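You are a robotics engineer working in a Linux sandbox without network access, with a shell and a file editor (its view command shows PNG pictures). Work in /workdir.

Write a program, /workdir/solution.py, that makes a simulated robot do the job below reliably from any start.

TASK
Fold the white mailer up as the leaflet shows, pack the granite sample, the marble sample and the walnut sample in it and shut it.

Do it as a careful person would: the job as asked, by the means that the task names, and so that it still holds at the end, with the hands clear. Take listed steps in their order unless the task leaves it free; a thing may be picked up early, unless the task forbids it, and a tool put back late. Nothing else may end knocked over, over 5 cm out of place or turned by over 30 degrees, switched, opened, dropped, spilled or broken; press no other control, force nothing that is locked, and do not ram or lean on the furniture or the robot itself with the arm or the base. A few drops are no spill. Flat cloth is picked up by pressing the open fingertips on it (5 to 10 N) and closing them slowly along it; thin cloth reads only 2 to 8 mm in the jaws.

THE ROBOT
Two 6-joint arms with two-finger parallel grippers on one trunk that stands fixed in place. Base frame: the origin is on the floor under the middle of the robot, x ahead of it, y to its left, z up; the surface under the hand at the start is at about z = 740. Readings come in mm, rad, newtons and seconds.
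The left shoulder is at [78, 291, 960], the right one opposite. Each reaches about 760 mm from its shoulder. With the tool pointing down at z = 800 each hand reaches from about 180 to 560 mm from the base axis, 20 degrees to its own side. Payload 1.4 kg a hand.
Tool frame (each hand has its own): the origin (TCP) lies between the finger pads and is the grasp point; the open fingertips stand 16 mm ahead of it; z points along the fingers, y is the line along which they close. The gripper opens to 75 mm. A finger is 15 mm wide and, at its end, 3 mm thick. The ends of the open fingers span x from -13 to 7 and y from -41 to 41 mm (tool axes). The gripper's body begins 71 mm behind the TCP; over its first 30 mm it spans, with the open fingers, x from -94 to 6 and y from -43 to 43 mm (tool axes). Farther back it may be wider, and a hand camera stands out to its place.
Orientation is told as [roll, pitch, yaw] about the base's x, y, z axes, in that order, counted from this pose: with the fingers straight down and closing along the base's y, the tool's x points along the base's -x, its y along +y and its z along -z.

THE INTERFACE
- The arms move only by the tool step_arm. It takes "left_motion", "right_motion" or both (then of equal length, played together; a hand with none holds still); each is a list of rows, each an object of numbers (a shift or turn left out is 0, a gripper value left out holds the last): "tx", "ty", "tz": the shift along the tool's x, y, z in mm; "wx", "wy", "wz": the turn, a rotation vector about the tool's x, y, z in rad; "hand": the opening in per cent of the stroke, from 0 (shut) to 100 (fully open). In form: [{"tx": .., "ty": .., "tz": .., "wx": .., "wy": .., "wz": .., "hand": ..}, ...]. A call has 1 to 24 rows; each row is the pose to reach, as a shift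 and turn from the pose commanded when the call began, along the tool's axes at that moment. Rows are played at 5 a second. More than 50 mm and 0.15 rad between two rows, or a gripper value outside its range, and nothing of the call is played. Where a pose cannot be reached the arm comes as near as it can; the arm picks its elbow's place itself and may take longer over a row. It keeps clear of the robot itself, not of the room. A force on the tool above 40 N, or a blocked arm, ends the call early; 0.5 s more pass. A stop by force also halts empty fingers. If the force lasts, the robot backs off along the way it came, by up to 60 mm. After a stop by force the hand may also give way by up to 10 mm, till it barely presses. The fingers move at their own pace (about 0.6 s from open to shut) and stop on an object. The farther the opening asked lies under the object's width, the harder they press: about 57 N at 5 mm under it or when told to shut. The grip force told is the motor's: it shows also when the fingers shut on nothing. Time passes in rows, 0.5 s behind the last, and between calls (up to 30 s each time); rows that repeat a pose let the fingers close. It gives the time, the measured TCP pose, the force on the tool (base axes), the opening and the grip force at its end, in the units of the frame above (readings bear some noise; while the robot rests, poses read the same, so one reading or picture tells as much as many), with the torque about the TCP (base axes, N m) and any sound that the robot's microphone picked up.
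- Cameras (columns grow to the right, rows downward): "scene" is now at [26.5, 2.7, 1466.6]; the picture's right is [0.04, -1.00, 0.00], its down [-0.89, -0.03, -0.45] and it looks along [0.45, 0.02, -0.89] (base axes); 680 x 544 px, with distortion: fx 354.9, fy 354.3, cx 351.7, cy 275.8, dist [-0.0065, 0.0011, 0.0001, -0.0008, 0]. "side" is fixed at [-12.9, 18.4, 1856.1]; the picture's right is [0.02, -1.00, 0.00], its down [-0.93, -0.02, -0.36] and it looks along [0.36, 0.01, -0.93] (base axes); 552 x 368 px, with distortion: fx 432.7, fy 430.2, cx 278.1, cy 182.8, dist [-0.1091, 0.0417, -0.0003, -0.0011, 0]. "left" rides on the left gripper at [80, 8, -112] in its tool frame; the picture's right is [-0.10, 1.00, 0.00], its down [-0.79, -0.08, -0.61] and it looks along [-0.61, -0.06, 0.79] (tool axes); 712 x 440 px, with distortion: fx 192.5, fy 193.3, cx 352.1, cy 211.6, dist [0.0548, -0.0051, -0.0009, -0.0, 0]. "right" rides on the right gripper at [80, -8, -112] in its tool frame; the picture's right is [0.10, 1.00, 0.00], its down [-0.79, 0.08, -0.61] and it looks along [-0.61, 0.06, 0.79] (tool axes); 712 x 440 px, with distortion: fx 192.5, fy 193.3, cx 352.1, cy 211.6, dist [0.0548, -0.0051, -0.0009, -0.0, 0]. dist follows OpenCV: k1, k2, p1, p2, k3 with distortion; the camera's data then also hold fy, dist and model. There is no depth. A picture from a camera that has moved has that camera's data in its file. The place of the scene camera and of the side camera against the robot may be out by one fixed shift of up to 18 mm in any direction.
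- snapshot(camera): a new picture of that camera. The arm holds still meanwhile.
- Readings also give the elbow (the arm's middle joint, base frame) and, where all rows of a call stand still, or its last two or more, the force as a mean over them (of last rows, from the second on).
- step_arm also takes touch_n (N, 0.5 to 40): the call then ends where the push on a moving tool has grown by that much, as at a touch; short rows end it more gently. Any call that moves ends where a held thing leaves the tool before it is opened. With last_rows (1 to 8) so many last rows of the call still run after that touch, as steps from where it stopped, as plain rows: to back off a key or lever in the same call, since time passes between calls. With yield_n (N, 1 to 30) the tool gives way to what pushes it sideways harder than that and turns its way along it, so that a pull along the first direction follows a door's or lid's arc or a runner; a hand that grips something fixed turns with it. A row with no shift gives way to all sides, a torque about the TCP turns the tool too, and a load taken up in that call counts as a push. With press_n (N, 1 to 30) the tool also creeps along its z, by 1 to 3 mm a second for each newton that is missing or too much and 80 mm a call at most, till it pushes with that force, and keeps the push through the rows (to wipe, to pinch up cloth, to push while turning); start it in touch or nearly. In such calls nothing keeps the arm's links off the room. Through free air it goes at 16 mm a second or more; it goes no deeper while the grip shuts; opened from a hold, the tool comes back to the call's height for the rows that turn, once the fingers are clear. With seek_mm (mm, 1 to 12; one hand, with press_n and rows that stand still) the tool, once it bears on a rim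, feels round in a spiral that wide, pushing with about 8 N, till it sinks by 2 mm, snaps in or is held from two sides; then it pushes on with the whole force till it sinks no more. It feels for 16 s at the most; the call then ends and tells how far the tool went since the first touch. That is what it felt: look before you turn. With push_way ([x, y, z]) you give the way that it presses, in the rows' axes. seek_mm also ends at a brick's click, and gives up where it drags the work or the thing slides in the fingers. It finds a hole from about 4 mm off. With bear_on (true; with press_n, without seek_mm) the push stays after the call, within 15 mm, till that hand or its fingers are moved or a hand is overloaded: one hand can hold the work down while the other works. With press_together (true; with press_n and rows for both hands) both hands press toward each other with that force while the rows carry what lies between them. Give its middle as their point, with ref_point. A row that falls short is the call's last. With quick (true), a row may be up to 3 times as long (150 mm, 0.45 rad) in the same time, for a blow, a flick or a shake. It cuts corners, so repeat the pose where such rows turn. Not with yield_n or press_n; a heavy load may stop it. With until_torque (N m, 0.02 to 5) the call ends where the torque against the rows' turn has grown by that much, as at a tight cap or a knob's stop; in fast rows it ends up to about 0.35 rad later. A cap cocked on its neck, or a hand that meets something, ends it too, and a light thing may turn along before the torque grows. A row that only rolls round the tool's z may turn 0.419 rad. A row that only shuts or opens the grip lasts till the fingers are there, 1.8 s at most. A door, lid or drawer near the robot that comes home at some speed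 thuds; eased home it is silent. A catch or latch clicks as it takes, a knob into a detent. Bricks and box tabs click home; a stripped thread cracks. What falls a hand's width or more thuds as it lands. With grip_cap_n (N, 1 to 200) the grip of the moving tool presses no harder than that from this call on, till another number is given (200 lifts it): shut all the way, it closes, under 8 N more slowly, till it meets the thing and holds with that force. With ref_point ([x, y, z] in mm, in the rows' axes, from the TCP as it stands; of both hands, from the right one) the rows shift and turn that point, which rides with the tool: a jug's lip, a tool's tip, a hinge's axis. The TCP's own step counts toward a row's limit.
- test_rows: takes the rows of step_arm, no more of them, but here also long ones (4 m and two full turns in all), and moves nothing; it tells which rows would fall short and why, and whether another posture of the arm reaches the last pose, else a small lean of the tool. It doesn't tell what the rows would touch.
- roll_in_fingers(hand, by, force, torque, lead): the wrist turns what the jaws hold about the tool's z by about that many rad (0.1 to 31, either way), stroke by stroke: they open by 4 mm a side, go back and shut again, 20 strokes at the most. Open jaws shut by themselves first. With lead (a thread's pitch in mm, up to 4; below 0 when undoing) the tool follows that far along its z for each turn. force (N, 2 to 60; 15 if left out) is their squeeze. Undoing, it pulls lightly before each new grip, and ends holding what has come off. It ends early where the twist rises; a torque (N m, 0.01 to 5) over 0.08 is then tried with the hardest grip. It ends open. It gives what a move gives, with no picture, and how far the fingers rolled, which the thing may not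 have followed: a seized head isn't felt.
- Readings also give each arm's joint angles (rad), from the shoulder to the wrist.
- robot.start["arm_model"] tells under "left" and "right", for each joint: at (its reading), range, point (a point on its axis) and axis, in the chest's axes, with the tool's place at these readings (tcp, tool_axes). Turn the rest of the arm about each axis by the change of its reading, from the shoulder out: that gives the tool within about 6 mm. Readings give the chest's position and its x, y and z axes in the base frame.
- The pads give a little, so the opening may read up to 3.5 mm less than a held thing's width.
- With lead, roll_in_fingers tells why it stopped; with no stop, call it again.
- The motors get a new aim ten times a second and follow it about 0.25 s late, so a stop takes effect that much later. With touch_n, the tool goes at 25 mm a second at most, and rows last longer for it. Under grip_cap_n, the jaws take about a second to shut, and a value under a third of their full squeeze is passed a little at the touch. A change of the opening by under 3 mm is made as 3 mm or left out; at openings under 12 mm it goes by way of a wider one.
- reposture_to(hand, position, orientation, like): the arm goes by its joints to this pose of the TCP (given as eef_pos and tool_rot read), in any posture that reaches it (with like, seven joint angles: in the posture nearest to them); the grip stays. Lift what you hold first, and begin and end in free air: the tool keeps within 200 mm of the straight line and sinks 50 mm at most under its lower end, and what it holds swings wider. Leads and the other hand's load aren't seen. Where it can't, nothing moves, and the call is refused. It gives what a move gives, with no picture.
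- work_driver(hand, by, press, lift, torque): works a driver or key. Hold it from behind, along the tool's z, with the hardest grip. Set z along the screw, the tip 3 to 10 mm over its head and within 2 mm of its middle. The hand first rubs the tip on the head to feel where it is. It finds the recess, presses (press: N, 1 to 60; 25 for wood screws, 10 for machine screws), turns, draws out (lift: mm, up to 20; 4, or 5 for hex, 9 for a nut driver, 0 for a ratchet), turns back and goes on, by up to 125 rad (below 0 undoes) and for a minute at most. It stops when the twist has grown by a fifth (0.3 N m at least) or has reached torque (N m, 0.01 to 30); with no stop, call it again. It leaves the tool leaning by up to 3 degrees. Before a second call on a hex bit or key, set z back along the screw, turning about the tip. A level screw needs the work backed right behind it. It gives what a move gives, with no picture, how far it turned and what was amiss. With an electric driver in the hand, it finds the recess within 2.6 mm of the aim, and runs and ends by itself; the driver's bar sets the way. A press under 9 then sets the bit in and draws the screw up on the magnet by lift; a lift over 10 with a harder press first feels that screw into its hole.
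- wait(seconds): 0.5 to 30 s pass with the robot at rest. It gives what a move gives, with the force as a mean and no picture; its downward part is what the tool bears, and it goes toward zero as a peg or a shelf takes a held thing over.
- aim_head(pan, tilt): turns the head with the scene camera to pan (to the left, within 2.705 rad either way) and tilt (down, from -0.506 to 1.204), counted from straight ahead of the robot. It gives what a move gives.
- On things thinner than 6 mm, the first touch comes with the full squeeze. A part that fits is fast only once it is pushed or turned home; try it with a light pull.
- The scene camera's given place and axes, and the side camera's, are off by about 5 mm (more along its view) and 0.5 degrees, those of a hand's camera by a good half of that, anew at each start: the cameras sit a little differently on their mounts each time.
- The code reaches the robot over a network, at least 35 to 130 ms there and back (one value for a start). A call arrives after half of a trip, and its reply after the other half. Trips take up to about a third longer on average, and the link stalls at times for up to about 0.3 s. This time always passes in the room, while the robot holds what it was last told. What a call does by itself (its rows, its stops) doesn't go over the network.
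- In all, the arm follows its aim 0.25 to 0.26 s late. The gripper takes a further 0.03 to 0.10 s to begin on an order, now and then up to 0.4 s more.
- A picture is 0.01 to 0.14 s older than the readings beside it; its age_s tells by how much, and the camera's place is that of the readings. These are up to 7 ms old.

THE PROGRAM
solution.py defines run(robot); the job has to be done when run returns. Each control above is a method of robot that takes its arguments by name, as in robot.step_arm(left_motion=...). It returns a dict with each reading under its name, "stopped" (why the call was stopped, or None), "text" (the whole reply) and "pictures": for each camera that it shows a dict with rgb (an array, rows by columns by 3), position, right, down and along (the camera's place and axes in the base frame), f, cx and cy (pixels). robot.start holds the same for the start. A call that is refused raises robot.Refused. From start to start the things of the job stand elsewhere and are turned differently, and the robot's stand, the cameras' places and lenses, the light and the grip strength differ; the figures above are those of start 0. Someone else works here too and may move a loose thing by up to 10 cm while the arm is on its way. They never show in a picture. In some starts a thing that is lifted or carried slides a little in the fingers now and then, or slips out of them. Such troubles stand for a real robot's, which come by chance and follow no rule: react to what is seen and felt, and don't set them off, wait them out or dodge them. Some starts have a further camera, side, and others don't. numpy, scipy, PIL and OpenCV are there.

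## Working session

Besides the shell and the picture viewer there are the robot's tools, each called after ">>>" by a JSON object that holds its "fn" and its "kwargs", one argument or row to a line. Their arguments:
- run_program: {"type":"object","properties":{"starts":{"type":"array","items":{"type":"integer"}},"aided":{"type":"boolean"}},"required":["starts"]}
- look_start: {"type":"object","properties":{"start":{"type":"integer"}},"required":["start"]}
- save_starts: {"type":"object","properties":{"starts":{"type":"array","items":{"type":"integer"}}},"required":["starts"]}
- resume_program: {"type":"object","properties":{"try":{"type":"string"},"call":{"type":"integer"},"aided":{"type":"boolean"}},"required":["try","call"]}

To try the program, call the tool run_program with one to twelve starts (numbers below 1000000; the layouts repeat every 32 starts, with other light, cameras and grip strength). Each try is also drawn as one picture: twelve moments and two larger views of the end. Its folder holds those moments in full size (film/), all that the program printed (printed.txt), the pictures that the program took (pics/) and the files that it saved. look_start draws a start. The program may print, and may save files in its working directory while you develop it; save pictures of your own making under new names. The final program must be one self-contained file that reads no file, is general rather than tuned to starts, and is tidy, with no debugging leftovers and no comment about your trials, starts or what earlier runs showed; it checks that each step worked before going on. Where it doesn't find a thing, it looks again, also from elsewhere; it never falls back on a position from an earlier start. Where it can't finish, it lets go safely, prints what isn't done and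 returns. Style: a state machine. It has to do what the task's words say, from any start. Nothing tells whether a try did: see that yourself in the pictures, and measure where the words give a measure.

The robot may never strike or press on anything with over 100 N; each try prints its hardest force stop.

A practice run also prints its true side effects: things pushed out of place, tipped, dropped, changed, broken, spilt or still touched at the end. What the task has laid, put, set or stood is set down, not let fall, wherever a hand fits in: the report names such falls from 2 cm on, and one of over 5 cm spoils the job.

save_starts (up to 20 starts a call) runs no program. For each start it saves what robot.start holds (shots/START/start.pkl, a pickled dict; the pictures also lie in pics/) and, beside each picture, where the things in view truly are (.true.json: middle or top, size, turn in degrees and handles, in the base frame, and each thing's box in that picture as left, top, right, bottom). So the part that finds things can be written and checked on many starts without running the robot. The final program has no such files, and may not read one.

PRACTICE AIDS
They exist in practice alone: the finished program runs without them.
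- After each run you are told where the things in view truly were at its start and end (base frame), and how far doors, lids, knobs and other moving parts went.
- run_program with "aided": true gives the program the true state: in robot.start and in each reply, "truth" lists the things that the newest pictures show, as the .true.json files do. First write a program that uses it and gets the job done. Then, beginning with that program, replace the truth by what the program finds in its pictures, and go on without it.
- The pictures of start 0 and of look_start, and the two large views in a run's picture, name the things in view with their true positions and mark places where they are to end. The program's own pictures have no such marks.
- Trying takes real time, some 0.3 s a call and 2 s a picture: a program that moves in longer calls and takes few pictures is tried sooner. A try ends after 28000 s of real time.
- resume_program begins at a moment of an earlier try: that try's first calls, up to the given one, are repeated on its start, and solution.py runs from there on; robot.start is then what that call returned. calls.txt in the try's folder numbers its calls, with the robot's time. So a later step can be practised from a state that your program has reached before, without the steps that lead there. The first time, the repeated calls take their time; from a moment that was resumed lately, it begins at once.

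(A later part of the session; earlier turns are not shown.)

```bash
cd /workdir; ls; ls dev dev/lib old runs
```

```text
__pycache__
dev
pics
runs
shots
solution.py
start0
view
dev:
base0.py
cal_off.py
exp_base.py
f1.py
f2.py
f3.py
fing.py
fit0.py
fit1.py
fit2.py
fits0.pkl
g0.py
ik0.py
kin0.py
lib
mk.sh
off.py
old
show.py
stiff.py
tab.py
vis0.py

dev/lib:
a_kin.py
b_rig.py
c_box.py
x_cal.py
x_dev.py

runs:
003_start0
004_start0
005_start0
005_start12
005_start14
006_start0
007_start0
008_start0
009_start0
010_start0
011_start0
011_start12
011_start14
012_start0
012_start12
013_start0
014_start0
015_start0
016_start0
017_start0
018_start0ls: cannot access 'old': No such file or directory
```

```bash
cd /workdir; cat dev/lib/a_kin.py dev/lib/b_rig.py dev/lib/c_box.py
```

```text
import math
from collections import namedtuple

import cv2
import numpy as np
from scipy.ndimage import map_coordinates
from scipy.spatial.transform import Rotation

# ---------------------------------------------------------------- geometry

TABLE = 740.0
EX, EY, EZ = np.eye(3)
DOWN = np.diag([-1.0, 1.0, -1.0])


def vec(*values):
    return np.array(values, float)


def unit(v):
    return v / (np.linalg.norm(v) + 1e-12)


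def cross(a, b):
    return np.array([a[1] * b[2] - a[2] * b[1], a[2] * b[0] - a[0] * b[2], a[0] * b[1] - a[1] * b[0]])


def rot(v):
    """Rotation matrix of a rotation vector."""
    return cv2.Rodrigues(np.asarray(v, float))[0]


def rotvec(R):
    return Rotation.from_matrix(R).as_rotvec()


def turn(axis, degrees):
    return rot(axis * math.radians(degrees))


def wrap(degrees):
    return (degrees + 180.0) % 360.0 - 180.0


def sind(degrees):
    return math.sin(math.radians(degrees))


def cosd(degrees):
    return math.cos(math.radians(degrees))


def tool_axes(pointing, camera):
    """Axes of a tool whose fingers point one way and whose camera side faces, as near as it can, another."""
    z = unit(vec(*pointing))
    x = unit(vec(*camera) - (vec(*camera) @ z) * z)
    return np.array([x, cross(z, x), z]).T


# A fingertip pose, with the opening (mm) and the force (N) that the fingertips are to exert there.
Step = namedtuple("Step", "p R grip push", defaults=(0.0, np.zeros(3)))


def blend(a, b, t):
    """The step a fraction t of the way from step a to step b."""
    return Step(a.p + (b.p - a.p) * t, a.R @ rot(rotvec(a.R.T @ b.R) * t), a.grip + (b.grip - a.grip) * t,
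                a.push + (b.push - a.push) * t)


# ---------------------------------------------------------------- arms

JOINT_LOW = vec(-2.583, -1.536, 0.035, -1.536, 0.035, -2.059)
JOINT_HIGH = vec(3.019, 2.059, 3.054, 1.536, 3.107, 2.059)
JOINT_ZERO = vec(0, 0, math.pi / 2, 0, math.pi / 2, 0)
JOINT_POINTS = vec([60, 300, 919], [80, 300, 960], [80, 300, 1224], [325, 300, 1284], [399, 300, 1284],
                   [399, 300, 1284])
LINK_MASSES = vec(0.1, 1.47, 0.98, 0.47, 0.4, 0.75)
STIFFNESS = vec(240, 330, 240, 40, 21, 12)
TIP = vec(0.0, 0.0, 16.0)

# Spread of the calibration terms: joint offsets, sag, play, base shift and tilt, camera mount.
ARM_SPREAD = np.concatenate([[0.015, 0.02, 0.025, 0.04, 0.03, 0.05], [1e-6, 0.001, 0.001, 0.008, 0.008, 0.01],
                             [1e-6, 0.002, 0.002, 0.003, 0.002, 0.002], [10, 10, 5], [0.008] * 3,
                             [3, 3, 3], [0.006] * 3])


def forward(side, q):
    """TCP place and axes, and the joints' points and axes, at joint angles q."""
    axes = vec([0, 0, -side], [0, 1, 0], [0, 1, 0], [0, 1, 0], [0, 0, side], [-side, 0, 0])
    R, t, points, turned = np.eye(3), np.zeros(3), [], []
    for axis, point, angle in zip(axes, JOINT_POINTS * [1, side, 1], q - JOINT_ZERO):
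        points.append(R @ point + t)
        turned.append(R @ axis)
        step = rot(axis * angle)
        t = R @ (point - step @ point) + t
        R = R @ step
    tool = R @ vec([0, 0, 1], [0, 1, 0], [-1, 0, 0])
    return R @ vec(565.3, 300 * side, 1240) + t, tool, np.array(points), np.array(turned)


def inverse(side, p, R):
    """Joint angles that put the TCP at p with axes R, or None."""
    wrist = p - 166.3 * R[:, 2] - 44 * R[:, 0] - vec(60, 300 * side, 960)
    swing = math.atan2(wrist[1], wrist[0])
    out = vec(math.cos(swing), math.sin(swing), 0)
    normal = vec(-out[1], out[0], 0)
    lean = float(np.clip(R[:, 2] @ normal, -1, 1))
    link = unit(R[:, 2] - lean * normal)
    wrist = wrist - 74 * link
    r, h = wrist @ out - 20, wrist[2]
    upper, lower, crank = 264.0, math.hypot(245, 60), math.atan2(60, 245)
    cosine = (r * r + h * h - upper ** 2 - lower ** 2) / (2 * upper * lower)
    if abs(cosine) > 1:
        return None
    bend = math.acos(cosine)
    rise = math.atan2(h, r) + math.atan2(lower * math.sin(bend), upper + lower * cosine)
    pitch = (rise - bend - crank - math.atan2(link[2], link @ out) + math.pi) % (2 * math.pi) - math.pi
    x0 = cross(normal, link)
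    roll = math.atan2(R[:, 0] @ cross(R[:, 2], x0), R[:, 0] @ x0)
    return vec(-side * swing, math.pi / 2 - rise, bend + crank, pitch, math.pi / 2 + side * math.asin(lean),
               -side * roll)


def joint_room(q):
    """How far (rad) the nearest joint is from its limit."""
    return -1.0 if q is None else float(min((q - JOINT_LOW).min(), (JOINT_HIGH - q).min()))


def gravity_torques(side, q):
    p, R, points, axes = forward(side, q)
    centres = np.array([points[0], (points[1] + points[2]) / 2, (points[2] + points[3]) / 2,
                        (points[3] + points[4]) / 2, points[4] + 20 * R[:, 2], p + R @ vec(-35, 0, -90)])
    mass = np.cumsum(LINK_MASSES[::-1])[::-1]
    lever = np.cumsum((centres * LINK_MASSES[:, None])[::-1], 0)[::-1] - points * mass[:, None]
    return 9.81e-3 * (lever[:, 0] * axes[:, 1] - lever[:, 1] * axes[:, 0])


class Arm:
    """One arm: its calibration, its commanded pose and its last readings. Poses are those of the fingertips."""

    def __init__(self, name):
        self.name = name
        self.side = 1 if name == "left" else -1
        self.base = vec(60, 300 * self.side, TABLE)
        self.terms = np.zeros(len(ARM_SPREAD))
        self.trim = np.zeros(3)
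        self.command = self.read = self.joints = self.force = self.gap = self.aim = None

    def take(self, reply):
        angles = Rotation.from_euler("xyz", reply[self.name + "_tool_rot"])
        self.read = vec(*reply[self.name + "_eef_pos"]), angles.as_matrix() @ DOWN
        self.joints = np.delete(vec(*reply[self.name + "_joint angles"]), 2)
        self.force = vec(*reply[self.name + "_contact_force"])
        self.gap = reply[self.name + "_finger_gap"]

    def true_tcp(self, q, terms=None):
        c = self.terms if terms is None else terms
        torque = gravity_torques(self.side, q)
        p, R, points, _ = forward(self.side, q + c[:6] + c[6:12] * torque + c[12:18] * np.tanh(torque / 0.05))
        tilt = rot(c[21:24])
        return points[0] + tilt @ (p - points[0]) + c[18:21], tilt @ R

    def pose(self):
        """Where the fingertips truly are."""
        p, R = self.true_tcp(self.joints)
        p = p + self.read[0] - forward(self.side, self.joints)[0]
        return Step(p + R @ TIP, R, self.gap)

    def solve(self, step):
        """The joint angles to command for a step, or None."""
        goal = step.p - step.R @ TIP
        p, R = goal, step.R
        q = inverse(self.side, p, R)
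        for _ in range(2):
            if q is None:
                return None
            at, turned = self.true_tcp(q)
            p, R = p + goal - at, step.R @ turned.T @ R
            q = inverse(self.side, p, R)
        if q is not None and step.push.any():
            _, _, points, axes = forward(self.side, q)
            q = q + np.cross(axes, step.p - points) @ step.push / 1000 / STIFFNESS
        return q

    def reaches(self, step, margin=0.06):
        q = self.solve(step)
        return joint_room(q) > margin and q[2] > 0.55

    def leaned(self, step):
        """The step, with the fingers leaning outward as far as the reach calls for."""
        axis = cross(unit((step.p - self.base) * [1, 1, 0]), EZ)
        for degrees in range(0, 46, 3):
            tried = step._replace(R=turn(axis, degrees) @ step.R)
            if self.reaches(tried):
                return tried
        return step

    def resync(self):
        grip = self.gap if self.aim is None else self.aim.grip
        self.command, self.aim, self.trim = self.read, self.pose()._replace(grip=grip), np.zeros(3)


# ---------------------------------------------------------------- motion

class Trouble(Exception):
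    """A step of the job did not work."""


class Rig:
    """Both arms, moved through true fingertip poses."""

    def __init__(self, robot):
        self.robot = robot
        self.left, self.right = self.arms = Arm("left"), Arm("right")
        self.take(robot.start)
        for arm in self.arms:
            arm.resync()

    def take(self, reply):
        self.reply = reply
        for arm in self.arms:
            arm.take(reply)

    def other(self, arm):
        return self.left if arm is self.right else self.right

    def move(self, *jobs, speed=25.0, **options):
        """Moves arms along straight lines through their steps, at so many mm a row. False if it was stopped."""
        plans = []
        for arm, way in jobs:
            at, steps = arm.aim, []
            for step in way if isinstance(way, list) else [way]:
                count = max(np.linalg.norm(step.p - at.p) / speed, np.linalg.norm(rotvec(at.R.T @ step.R)) / 0.11,
                            np.linalg.norm(step.push - at.push) / 5, 1)
                count = math.ceil(count - 1e-6)
                steps += [blend(at, step, i / count) for i in range(1, count + 1)]
                at = step
            plans.append((arm, [(step, arm.solve(step._replace(p=step.p + arm.trim))) for step in steps]))
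        return self.play(plans, options)

    def swing(self, *jobs):
        """Moves arms by their joints through free air, each through its steps."""
        plans = []
        for arm, way in jobs:
            arm.trim = np.zeros(3)
            at, rows = inverse(arm.side, *arm.command), []
            at = arm.joints if at is None else at
            for step in way if isinstance(way, list) else [way]:
                q = arm.solve(step)
                if q is None:
                    raise Trouble(f"the {arm.name} hand can't reach {step.p.round()}")
                count = math.ceil(max(np.abs(q - at)[:3].sum() / 0.1, np.abs(q - at).sum() / 0.2, 1))
                rows += [(step, at + (q - at) * i / count) for i in range(1, count + 1)]
                at = q
            plans.append((arm, rows))
        return self.play(plans, {})

    def play(self, plans, options):
        plans = [(arm, self.spaced(arm, rows)) for arm, rows in plans]
        length = max(len(rows) for _, rows in plans)
        plans = [(arm, rows + rows[-1:] * (length - len(rows))) for arm, rows in plans]
        for first in range(0, length, 24):
            motion = {}
            for arm, rows in plans:
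                p0, R0 = arm.command
                motion[arm.name + "_motion"] = [
                    dict(zip(("tx", "ty", "tz", "wx", "wy", "wz", "hand"),
                             map(float, (*R0.T @ (p - p0), *rotvec(R0.T @ R), np.clip(step.grip / 0.75, 0, 100)))))
                    for step, p, R in rows[first:first + 24]]
            self.take(self.robot.step_arm(**motion, **options))
            halted = self.reply["stopped"] or "short" in self.reply["text"]
            for arm, rows in plans:
                step, p, R = rows[first:first + 24][-1]
                arm.aim, arm.command = step, (p, R)
                if halted:
                    arm.resync()
            if halted:
                return False
        return True

    @staticmethod
    def spaced(arm, rows):
        """TCP poses for the rows' joint angles, with more rows put in where one would be too long."""
        out, at = [], Step(*arm.command)
        for step, q in rows:
            if joint_room(q) < 0.004:
                raise Trouble(f"the {arm.name} hand can't reach {step.p.round()}")
            to = Step(*forward(arm.side, q)[:2])
            count = math.ceil(max(np.linalg.norm(to.p - at.p) / 45, np.linalg.norm(rotvec(at.R.T @ to.R)) / 0.14, 0.5))
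            out += [(step, *blend(at, to, i / count)[:2]) for i in range(1, count + 1)]
            at = to
        return out

    def settle(self, *arms, tolerance=0.8):
        """Takes out what the soft joints leave of the way, in free air."""
        for _ in range(3):
            errors = [(arm, arm.aim.p - arm.pose().p) for arm in arms]
            errors = [(arm, error) for arm, error in errors if np.linalg.norm(error) > tolerance]
            if not errors:
                return
            for arm, error in errors:
                arm.trim = np.clip(arm.trim + 0.9 * error, -8, 8)
            self.move(*[(arm, arm.aim) for arm, _ in errors])

    def wait(self, seconds):
        self.take(self.robot.wait(seconds=seconds))


# ---------------------------------------------------------------- the mailer

# The mailer's own axes: X along the front wall to the right, Y toward the lid, Z up; the origin is under the floor's
# middle. A panel is (parent, a point of its crease, the way it extends from there, its outline), all of the flat blank.
def mirrored(points, sx=-1, sy=1):
    return [(x * sx, y * sy) for x, y in points]


def both_halves(half):
    return half + mirrored(half)[::-1]


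EAR = [(105, 63.5), (108, 63.5), (160, 65), (163.7, 69), (163.7, 106.8), (138.7, 120.6), (105, 123)]
WING = [(97, 127.4), (100.1, 127.6), (114.5, 132.2), (129.2, 144.4), (142, 161.3), (152, 178.4), (152.1, 219.1),
        (97, 238.4)]
PANELS = {
    "floor": (None, (0, 0), (0, 1), both_halves([(108.3, -61.5), (108.3, 61.5)])),
    "front": ("floor", (0, -61.5), (0, -1), both_halves([(105, -61.5), (105, -124.7), (10, -124.8), (7, -118), (2, -115)])),
    "back": ("floor", (0, 61.5), (0, 1), both_halves([(105, 61.5), (105, 124.5)])),
    "lid": ("back", (0, 124.5), (0, 1), both_halves([(98.5, 124.5), (98.5, 244.3)])),
    "tuck": ("lid", (0, 244.3), (0, 1), both_halves([(93, 244.3), (93, 284.8), (86.7, 295.7), (75.5, 301.9)])),
}
for sx, end in ((-1, "left "), (1, "right ")):
    PANELS.update({
        end + "front ear": ("front", (105 * sx, 0), (sx, 0), mirrored(EAR, sx, -1)),
        end + "back ear": ("back", (105 * sx, 0), (sx, 0), mirrored(EAR, sx)),
        end + "wing": ("lid", (97 * sx, 0), (sx, 0), mirrored(WING, sx)),
        end + "outer": ("floor", (108.3 * sx, 0), (sx, 0),
                        mirrored([(108.3, -62), (171.3, -63), (171.3, 63), (108.3, 62)], sx)),
        end + "top": (end + "outer", (171.3 * sx, 0), (sx, 0),
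                      mirrored([(171.3, -61), (178, -59.1), (178, 59.1), (171.3, 61)], sx)),
        end + "inner": (end + "top", (178 * sx, 0), (sx, 0),
                        mirrored([(178, -59.1), (241.3, -56), (241.3, 56), (178, 59.1)], sx)),
    })


class Mailer:
    """Where the mailer lies and how far each crease is folded (degrees)."""

    def __init__(self, x, y, yaw, folds=()):
        self.origin, self.yaw, self.axes = vec(x, y, TABLE), yaw, turn(EZ, yaw)
        self.folds = {name: 0.0 for name in PANELS} | dict(folds)

    def at(self, X, Y, Z):
        return self.origin + self.axes @ vec(X, Y, Z)

    def local(self, p):
        return (p - self.origin) @ self.axes

    def placing(self, name, folds=None):
        """Rotation and shift that take a panel's points from the flat blank to the mailer as it is folded."""
        parent, crease, way, _ = PANELS[name]
        if parent is None:
            return np.eye(3), np.zeros(3)
        R, t = self.placing(parent, folds)
        angle = (folds or {}).get(name, self.folds[name])
        fold, pivot = turn(vec(way[1], -way[0], 0), angle), vec(*crease, 1.5)
        return R @ fold, R @ (pivot - fold @ pivot) + t

    def points(self, name, flat, folds=None):
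        """Base-frame places of points (X, Y, Z of the flat blank) on a panel."""
        R, t = self.placing(name, folds)
        return (np.asarray(flat, float) @ R.T + t) @ self.axes.T + self.origin


class Hand:
    """An arm's steps in the mailer's axes, with X counted toward the arm's own side."""

    def __init__(self, arm, mailer):
        self.arm, self.mailer, self.end = arm, mailer, arm.name + " "
        self.axes = mailer.axes * [-arm.side, 1, 1]

    def __call__(self, place, pointing, camera, grip=0.0, push=(0, 0, 0)):
        R = tool_axes(self.axes @ pointing, self.axes @ camera)
        return self.arm.leaned(Step(self.mailer.origin + self.axes @ place, R, grip, self.axes @ push))

    def local(self, p):
        return (p - self.mailer.origin) @ self.axes
```

```bash
cd /workdir; cat dev/lib/x_dev.py; head -c 1500 dev/lib/x_cal.py; echo; cat dev/g0.py dev/f3.py dev/mk.sh dev/off.py dev/show.py
```

```text
import pickle, time
np.set_printoptions(precision=1,suppress=True,linewidth=170)
NAMES={'front wall':'front','back wall':'back','lid':'lid','tuck flap':'tuck'}
for e in('left ','right '): NAMES.update({e+'front ear':e+'front ear',e+'back ear':e+'back ear',e+'outer wall':e+'outer',e+'wall top':e+'top',e+'inner wall':e+'inner',e+'lid wing':e+'wing'})
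def short(n): return ''.join(w[0] for w in n.split()) if ' ' in n else n
class Dev(Rig):
    def __init__(s,robot):
        s.log=[]; s.n=0; s.folds={}; s.off=getattr(robot,'offline',None) is True; super().__init__(robot)
    def take(s,r):
        super().take(r)
        if r is not s.robot.start:
            s.n+=1
            extra=[l for l in r['text'].split('\n') if l.strip() and (':' not in l or not l.startswith(('left_','right_','left joints','right joints','clock','chest','head','stops so')))]
            if extra: print('   [%d]'%s.n,str(extra)[:230])
    def snap(s,cam,label=''):
        r=s.robot.snapshot(camera=cam); s.n+=1; c=dict(r['pictures'][cam]); d=dict(c); d['png']=cv2.imencode('.png',d.pop('rgb')[:,:,::-1])[1]
        s.truth=r.get('truth') or []; s.T={t['name'][13:]:t for t in s.truth if t['name'].startswith('white mailer')}
        s.seen={NAMES[k]:t['now'] for k,t in s.T.items() if k in NAMES}; s.folds.update(s.seen)
        s.log.append(dict(cam=cam,pic=d,n=s.n,label=label,truth=s.truth,folds=dict(s.folds),read={k:v for k,v in s.reply.items() if k not in('pictures','truth')},terms={a.name:a.terms for a in s.arms}))
        return c
    def save(s):
        if not s.off: pickle.dump(s.log,open('log.pkl','wb'))
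    def expect(s,box,**folds):
        box.folds.update({k.replace('_',' '):v for k,v in folds.items()})
        if s.off: s.robot.box=box
    def tell(s,label,hand=None,cam='scene',**folds):
        if hand: s.expect(hand.mailer,**folds)
        if s.off: return s.robot.report(label)
        s.snap(cam,label); m=s.T.get('',{}); t=f"{hand.local(hand.arm.pose().p)} F{hand.arm.force@hand.axes}" if hand else ''
        print(f'[{s.n}]',label,t,'|',*(m.get('centre') or []),m.get('yaw'),m.get('tilt') or '','|',' '.join(f"{short(k)}={v:.0f}" for k,v in s.seen.items() if abs(v)>1.5))
    def truebox(s,cam='scene'):
        if s.off: return s.robot.box
        s.snap(cam,'box'); T=s.T; m=T['']; yaw=m['yaw']; ref={'front wall':(0,-61.5),'back wall':(0,61.5),'left outer wall':(-108.3,0),'right outer wall':(108.3,0)}
        A=np.array([(0,0)]+[ref[k] for k in ref if k in T]); P=np.array([m['centre'][:2]]+[T[k]['pivot'][:2] for k in ref if k in T])
        if len(A)>3:
            a=A-A.mean(0);b=P-P.mean(0); yaw=yaw+wrap(math.degrees(math.atan2((a[:,0]*b[:,1]-a[:,1]*b[:,0]).sum(),(a*b).sum()))-yaw)/2
        o=P.mean(0)-turn(EZ,yaw)[:2,:2]@A.mean(0); print(f'[{s.n}] box',o,round(yaw,1),' '.join(f"{short(k)}={v:.0f}" for k,v in s.folds.items() if abs(v)>1.5))
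        return Mailer(*o,yaw,s.folds)
def setup(robot,st=None):
    rig=Dev(robot)
    if st is None:
        c=[t for t in robot.start['truth'] if t['name']=='white mailer'][0]['centre']
        st=min(CAL,key=lambda k:np.hypot(*(np.array(CAL[k]['o'][:2])-c[:2])))
    for a in rig.arms: a.terms=np.array(CAL[st][a.name]); a.resync()
    return rig
CAL={0: {'o': [339.92, -37.49, 740.0], 'yaw': -82.7, 'left': [-0.00555, 0.00136, -0.00301, -0.02744, -0.02056, -0.04631, -0.0, 0.00044, -0.00014, 0.00324, 0.00294, 0.00224, -0.0, 1e-05, -2e-05, 0.00147, 0.00123, 0.00149, -6.8261, -0.19995, 0.26023, 0.00427, -0.00842, 0.00158, 0.18402, -1.77406, 1.74437, -0.00341, -0.00301, 0.00098], 'right': [0.00405, 0.00343, -0.00501, -0.05047, 0.02009, 0.05581, 0.0, 0.00058, 0.00059, 0.00308, -0.00113, 0.00193, 0.0, 3e-05, -3e-05, 0.0011, 0.00163, 0.00145, -11.73384, -2.5506, 0.38262, -0.00068, -0.01044, 0.00115, -2.80683, 2.61218, -0.67668, 0.00635, -0.00506, 0.00034]}, 12: {'o': [453.87, -12.49, 740.0], 'yaw': -95.18, 'left': [0.00439, 0.01144, 0.00128, 0.02847, 0.02263, -0.0596, 0.0, -4e-05, 0.00017, 0.00581, 0.00231, -0.00045, -0.0, 0.00011, 1e-05, 0.00185, 0.00148, 0.0005, 8.94381, -0.61037, 0.36642, 0.00543, -0.00925, -0.00125, -4.3533, -1.47954, 2.83334, 0.00049, 0.00217, 0.00112], 'right': [-0.00162, 0.00266, 0.00694, 0.01227, -0.00993, 0.04557, 0.0, 0.00041, 0.00053, 0.00335, 0.00493, -0.0002, 0.0, 3e-05, 4e-05, 0.00115, 0.00221, -0.00048, 6.32995, -2.30962, -1.53129, -0.00463, -0.01521, -0.00046, -3.12132, 0.88832, 5.0391, -0.00046, 0.00209, 0.0005]}, 14: {'o': [310.07, 19.52, 740.0], 'yaw': -64.23, 'left': [-0.00148, -0.00272, 0.00869, 0.02703, -0.00475, 0.0537, -0.0, 0.00035, -5e-05, 0.00387, 0.01158, 0.00116, 0.0, -3e-05, 6e-05, 0.00184, 0.00103, 0.00092, 8.8331, 1.76353, -0.63411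, 0.0003, -0.00605, 0.00042, 5.52664, 1.78378, 
def rest(rig,*arms):
    rig.swing(*[(a,Step(vec(300,300*a.side,900),tool_axes((0,0,-1),(-1,0,0)))) for a in arms or rig.arms])
def drag(rig,box,goal,spots,press=7):
    def step(arm,t,Z,N=0,drive=0):
        m=lambda t:Mailer(*(box.origin+(goal.origin-box.origin)*t)[:2],box.yaw+wrap(goal.yaw-box.yaw)*t).at(*spots[arm],Z)
        return arm.leaned(Step(m(t),tool_axes((0,-.35*arm.side,-1),(-1,.3*arm.side,0)),0,-N*EZ+drive*unit(m(t+.01)-m(t))))
    rig.swing(*[(a,step(a,0,50)) for a in spots]); rig.move(*[(a,step(a,0,8)) for a in spots],speed=15); rig.settle(*spots)
    rig.move(*[(a,[step(a,0,2),step(a,0,2,press)]) for a in spots],speed=4); print('press',[a.force for a in spots])
    n=max(4,int(max(np.linalg.norm(step(a,1,0).p-step(a,0,0).p) for a in spots)/8))
    rig.move(*[(a,[step(a,i/n,2,press,.55*press) for i in range(n+1)]) for a in spots],speed=50); print('lag',[(a.aim.p-a.pose().p,a.force) for a in spots])
    rig.move(*[(a,[step(a,1,2,press),step(a,1,4),step(a,1,50)]) for a in spots],speed=15)
def pin(rig,H,X,Y,pointing,camera,N=16):
    rig.move((H.arm,H((X,Y,9),pointing,camera)),speed=18); rig.settle(H.arm,tolerance=1.5)
    rig.move((H.arm,[H((X,Y,3),pointing,camera),H((X,Y,2.5),pointing,camera,push=(0,0,-N))]),speed=4); print('pin',H.local(H.arm.pose().p),H.arm.force@H.axes)
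def unpin(rig,H,dx=0,dy=0,dz=70):
    a=H.arm.aim._replace(push=np.zeros(3)); rig.move((H.arm,[a,a._replace(p=a.p+6*EZ),a._replace(p=a.p+H.axes@(dx,dy,dz))]),speed=15)
def run(robot):
    rig=setup(robot)
    try:
        rest(rig); box=rig.truebox()
        drag(rig,box,Mailer(390,6,-91),{rig.left:(-140,0),rig.right:(140,0)}); rest(rig); box=rig.truebox()
        W,H=Hand(rig.right,box),Hand(rig.left,box); A=W.arm; hp,hc=(-.55,.25,-1),(1,0,0)
        rig.swing((H.arm,H((30,0,60),hp,hc)),(A,W((75,-135,50),(0,0,-1),(1,0,0))))
        pin(rig,H,30,0,hp,hc,22)
        box=rig.truebox(); W=Hand(rig.right,box)
        for name,P,C,g,F in (('vert4',(0,0,-1),(1,0,0),0,4),('vert8',(0,0,-1),(1,0,0),0,8),('t15',(0,.27,-1),(1,0,0),0,6),('t28',(0,.53,-1),(1,0,0),0,6),('open12',(0,.21,-1),(1,0,0),50,6),('open28',(0,.53,-1),(1,0,0),50,6),('back',(0,-.25,-1),(0,-1,0),0,6),('lean',(-.4,0,-1),(1,0,0),0,6)):
            off=unit(vec(0,1,P[1]))*g/2
            S=lambda Y,Z,fy=0,fz=0:W(vec(80,Y,Z)+off,P,C,g,(0,fy,fz)); s=name
            def st(snap=True):
                if rig.off: return ''
                if snap: rig.snap('right',name)
                return f" {(W.local(A.pose().p)-off)[1:]}"+(f"{rig.seen.get('front')}" if snap else '')
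            rig.move((A,[A.aim._replace(p=A.aim.p+[0,0,15]),S(-134,25),S(-134,8)]),speed=12); rig.settle(A)
            rig.move((A,[S(-133,0),S(-133,0,0,-5)]),speed=3); s+=st(False); z=W.local(A.pose().p)[2]-off[2] if not rig.off else 0
            rig.move((A,[S(-126,z,F+2,-4)]),speed=3); s+=st(False)
            rig.move((A,[S(-126,z,F,0)]),speed=3); s+=st()
            rig.move((A,[S(-126,z+4,F,0)]),speed=2); s+=st()
            rig.move((A,[S(-125,z+9,F,0)]),speed=2); s+=st()
            print(s); rig.move((A,[S(-125,z+4,0,0),S(-134,8)]),speed=5)
            if rig.off: rig.tell(name)
        rig.tell('end')
    finally: rig.save()
#!/bin/bash
cd /workdir/dev; cat lib/[a-w]_*.py lib/x_dev.py lib/x_cal.py "$@" > ../solution.py; python3 -m py_compile ../solution.py
# offline kinematic + clearance check of /workdir/solution.py: python3 dev/off.py x y yaw
import sys,pickle
exec(open('/workdir/solution.py').read())
from scipy.spatial import cKDTree
def cloud(g,side):
    P=[];tag=[]
    for s in range(0,72,6):
        xb=np.interp(s,[0,51,71],[-6,-50,-90]); t=np.interp(s,[0,26,71],[2,9,22])
        for x in np.linspace(xb,6,max(2,int((6-xb)/10))):
            for sg in(1,-1): P+= [(x,sg*(g/2+t),-s),(x,sg*g/2,-s)]; tag+=['tip' if s<25 else 'finger']*2
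    for s in(87,102,117):
        for x in np.linspace(-94,6,8):
            for y in np.linspace(-43,43,7): P.append((x,y,-s)); tag.append('body')
    for s in range(125,220,15):
        for a in range(0,360,30): r=32 if s<160 else 42; P.append((-44+r*cosd(a),r*sind(a),-s)); tag.append('motor')
    for d in np.array(np.meshgrid(*[[-1,0,1]]*3)).reshape(3,-1).T: P.append(vec(80,8*side,-132)+d*16); tag.append('cam')
    for t in np.linspace(0,1,6): P.append(vec(-10,0,-150)*t+vec(70,8*side,-140)*(1-t)); tag.append('cam')
    return np.array(P),np.array(tag)
GRID={}
for n,(par,cr,way,poly) in PANELS.items():
    c=np.array(poly,np.float32); lo,hi=c.min(0),c.max(0)
    g=[(x,y,1.5) for x in np.arange(lo[0],hi[0]+1,4) for y in np.arange(lo[1],hi[1]+1,4) if cv2.pointPolygonTest(c,(float(x),float(y)),False)>=0]
    GRID[n]=np.array(g+[(*p,1.5) for p in poly])
class Fake:
    offline=True; Refused=RuntimeError
    def __init__(s,box):
        st=pickle.load(open('/workdir/shots/0/start.pkl','rb')); s.box=box; s.worst={}
        s.pose={n:(vec(*st[n+'_eef_pos']),Rotation.from_euler('xyz',st[n+'_tool_rot']).as_matrix()@DOWN) for n in('left','right')}; s.gap=dict(left=75,right=75)
        s.start=s.reply(); s.rows=0
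    def reply(s):
        r=dict(stopped=None,text='',clock=0,truth=[dict(name='white mailer',centre=[340,-38,741])])
        for n,(p,R) in s.pose.items():
            q=inverse(1 if n=='left' else -1,p,R)
            r.update({n+'_eef_pos':list(p),n+'_tool_rot':list(Rotation.from_matrix(R@DOWN.T).as_euler('xyz')),n+'_joint angles':list(np.insert(q,2,0)),n+'_contact_force':[0,0,0],n+'_finger_gap':s.gap[n],n+'_finger_force':0})
        return r
    def note(s,k,v):
        if v<s.worst.get(k,1e9): s.worst[k]=v
    def clouds(s):
        C={}
        for n,(p,R) in s.pose.items():
            side=1 if n=='left' else -1; q=inverse(side,p,R); pts=forward(side,q)[2]; s.note(n[0]+' joints',joint_room(q)*100)
            a=Arm(n); a.terms=np.array(CAL[0][n]); p,R=a.true_tcp(q)
            P,tag=cloud(s.gap[n],side); P=(P+TIP)@R.T+p; C[n]=P,tag
            s.note(n[0]+' table',P[(tag!='tip')&(tag!='finger'),2].min()-740); s.note(n[0]+' wristx',pts[4][0]-170); s.note(n[0]+' handx',P[P[:,2]<850,0].min()-140 if (P[:,2]<850).any() else 999)
        return C
    def step_arm(s,**k):
        base=dict(s.pose); N=len(k.get('left_motion') or k['right_motion']); s.rows+=N
        for i in range(N):
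            for n in s.pose:
                if n+'_motion' in k:
                    r=k[n+'_motion'][i]; p,R=base[n]; s.pose[n]=p+R@[r['tx'],r['ty'],r['tz']],R@rot([r['wx'],r['wy'],r['wz']]); s.gap[n]=r['hand']*.75
            if i%2==0 or i==N-1: C=s.clouds(); s.note('hands',cKDTree(C['left'][0]).query(C['right'][0])[0].min())
        return s.reply()
    def wait(s,seconds): return s.reply()
    def report(s,label):
        C=s.clouds(); out=[f'{k}={v:.0f}' for k,v in s.worst.items() if v<(8 if 'joints' in k else 20)]; s.worst={}
        for pn,g in GRID.items():
            T=cKDTree(s.box.points(pn,g))
            for n,(P,tag) in C.items():
                d=T.query(P)[0]
                for t in('finger','body','motor','cam'):
                    if d[tag==t].min()<(5 if t=='finger' else 9): out.append(f'{n[0]}.{t}~{short(pn)}')
        z=[np.round(s.box.axes.T@s.pose[n][1][:,2],2).tolist() for n in s.pose]
        print(label,z,*out)
a=[float(v) for v in sys.argv[1:4]] or [375,0,-90]
f=Fake(Mailer(*a)); run(f); print('rows',f.rows)
import sys,pickle,cv2,numpy as np
# show.py run cam|all [n list] [crop x0,y0,x1,y1] [scale] [cols]
run=sys.argv[1]; log=pickle.load(open(f'/workdir/runs/{run}/log.pkl','rb'))
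sel=sys.argv[2].split(','); crop=[int(v) for v in sys.argv[3].split(',')] if len(sys.argv)>3 and sys.argv[3]!='-' else None
sc=float(sys.argv[4]) if len(sys.argv)>4 else 1; cols=int(sys.argv[5]) if len(sys.argv)>5 else 3
ims=[]
for e in log:
    if e['cam'] in sel or str(e['n']) in sel:
        im=cv2.imdecode(e['pic']['png'],1)
        if crop: im=im[crop[1]:crop[3],crop[0]:crop[2]]
        im=cv2.resize(im,None,fx=sc,fy=sc,interpolation=cv2.INTER_CUBIC if sc>1 else cv2.INTER_AREA)
        cv2.putText(im,f"{e['n']} {e['cam']} {e.get('label','')}",(3,14),0,0.5,(0,0,255),1); ims.append(im)
h=max(i.shape[0] for i in ims); w=max(i.shape[1] for i in ims)
ims=[cv2.copyMakeBorder(i,0,h-i.shape[0],0,w-i.shape[1],0) for i in ims]; cols=min(cols,len(ims))
while len(ims)%cols: ims.append(ims[0]*0)
cv2.imwrite('/workdir/view/a.png',np.vstack([np.hstack(ims[i:i+cols]) for i in range(0,len(ims),cols)]))
```

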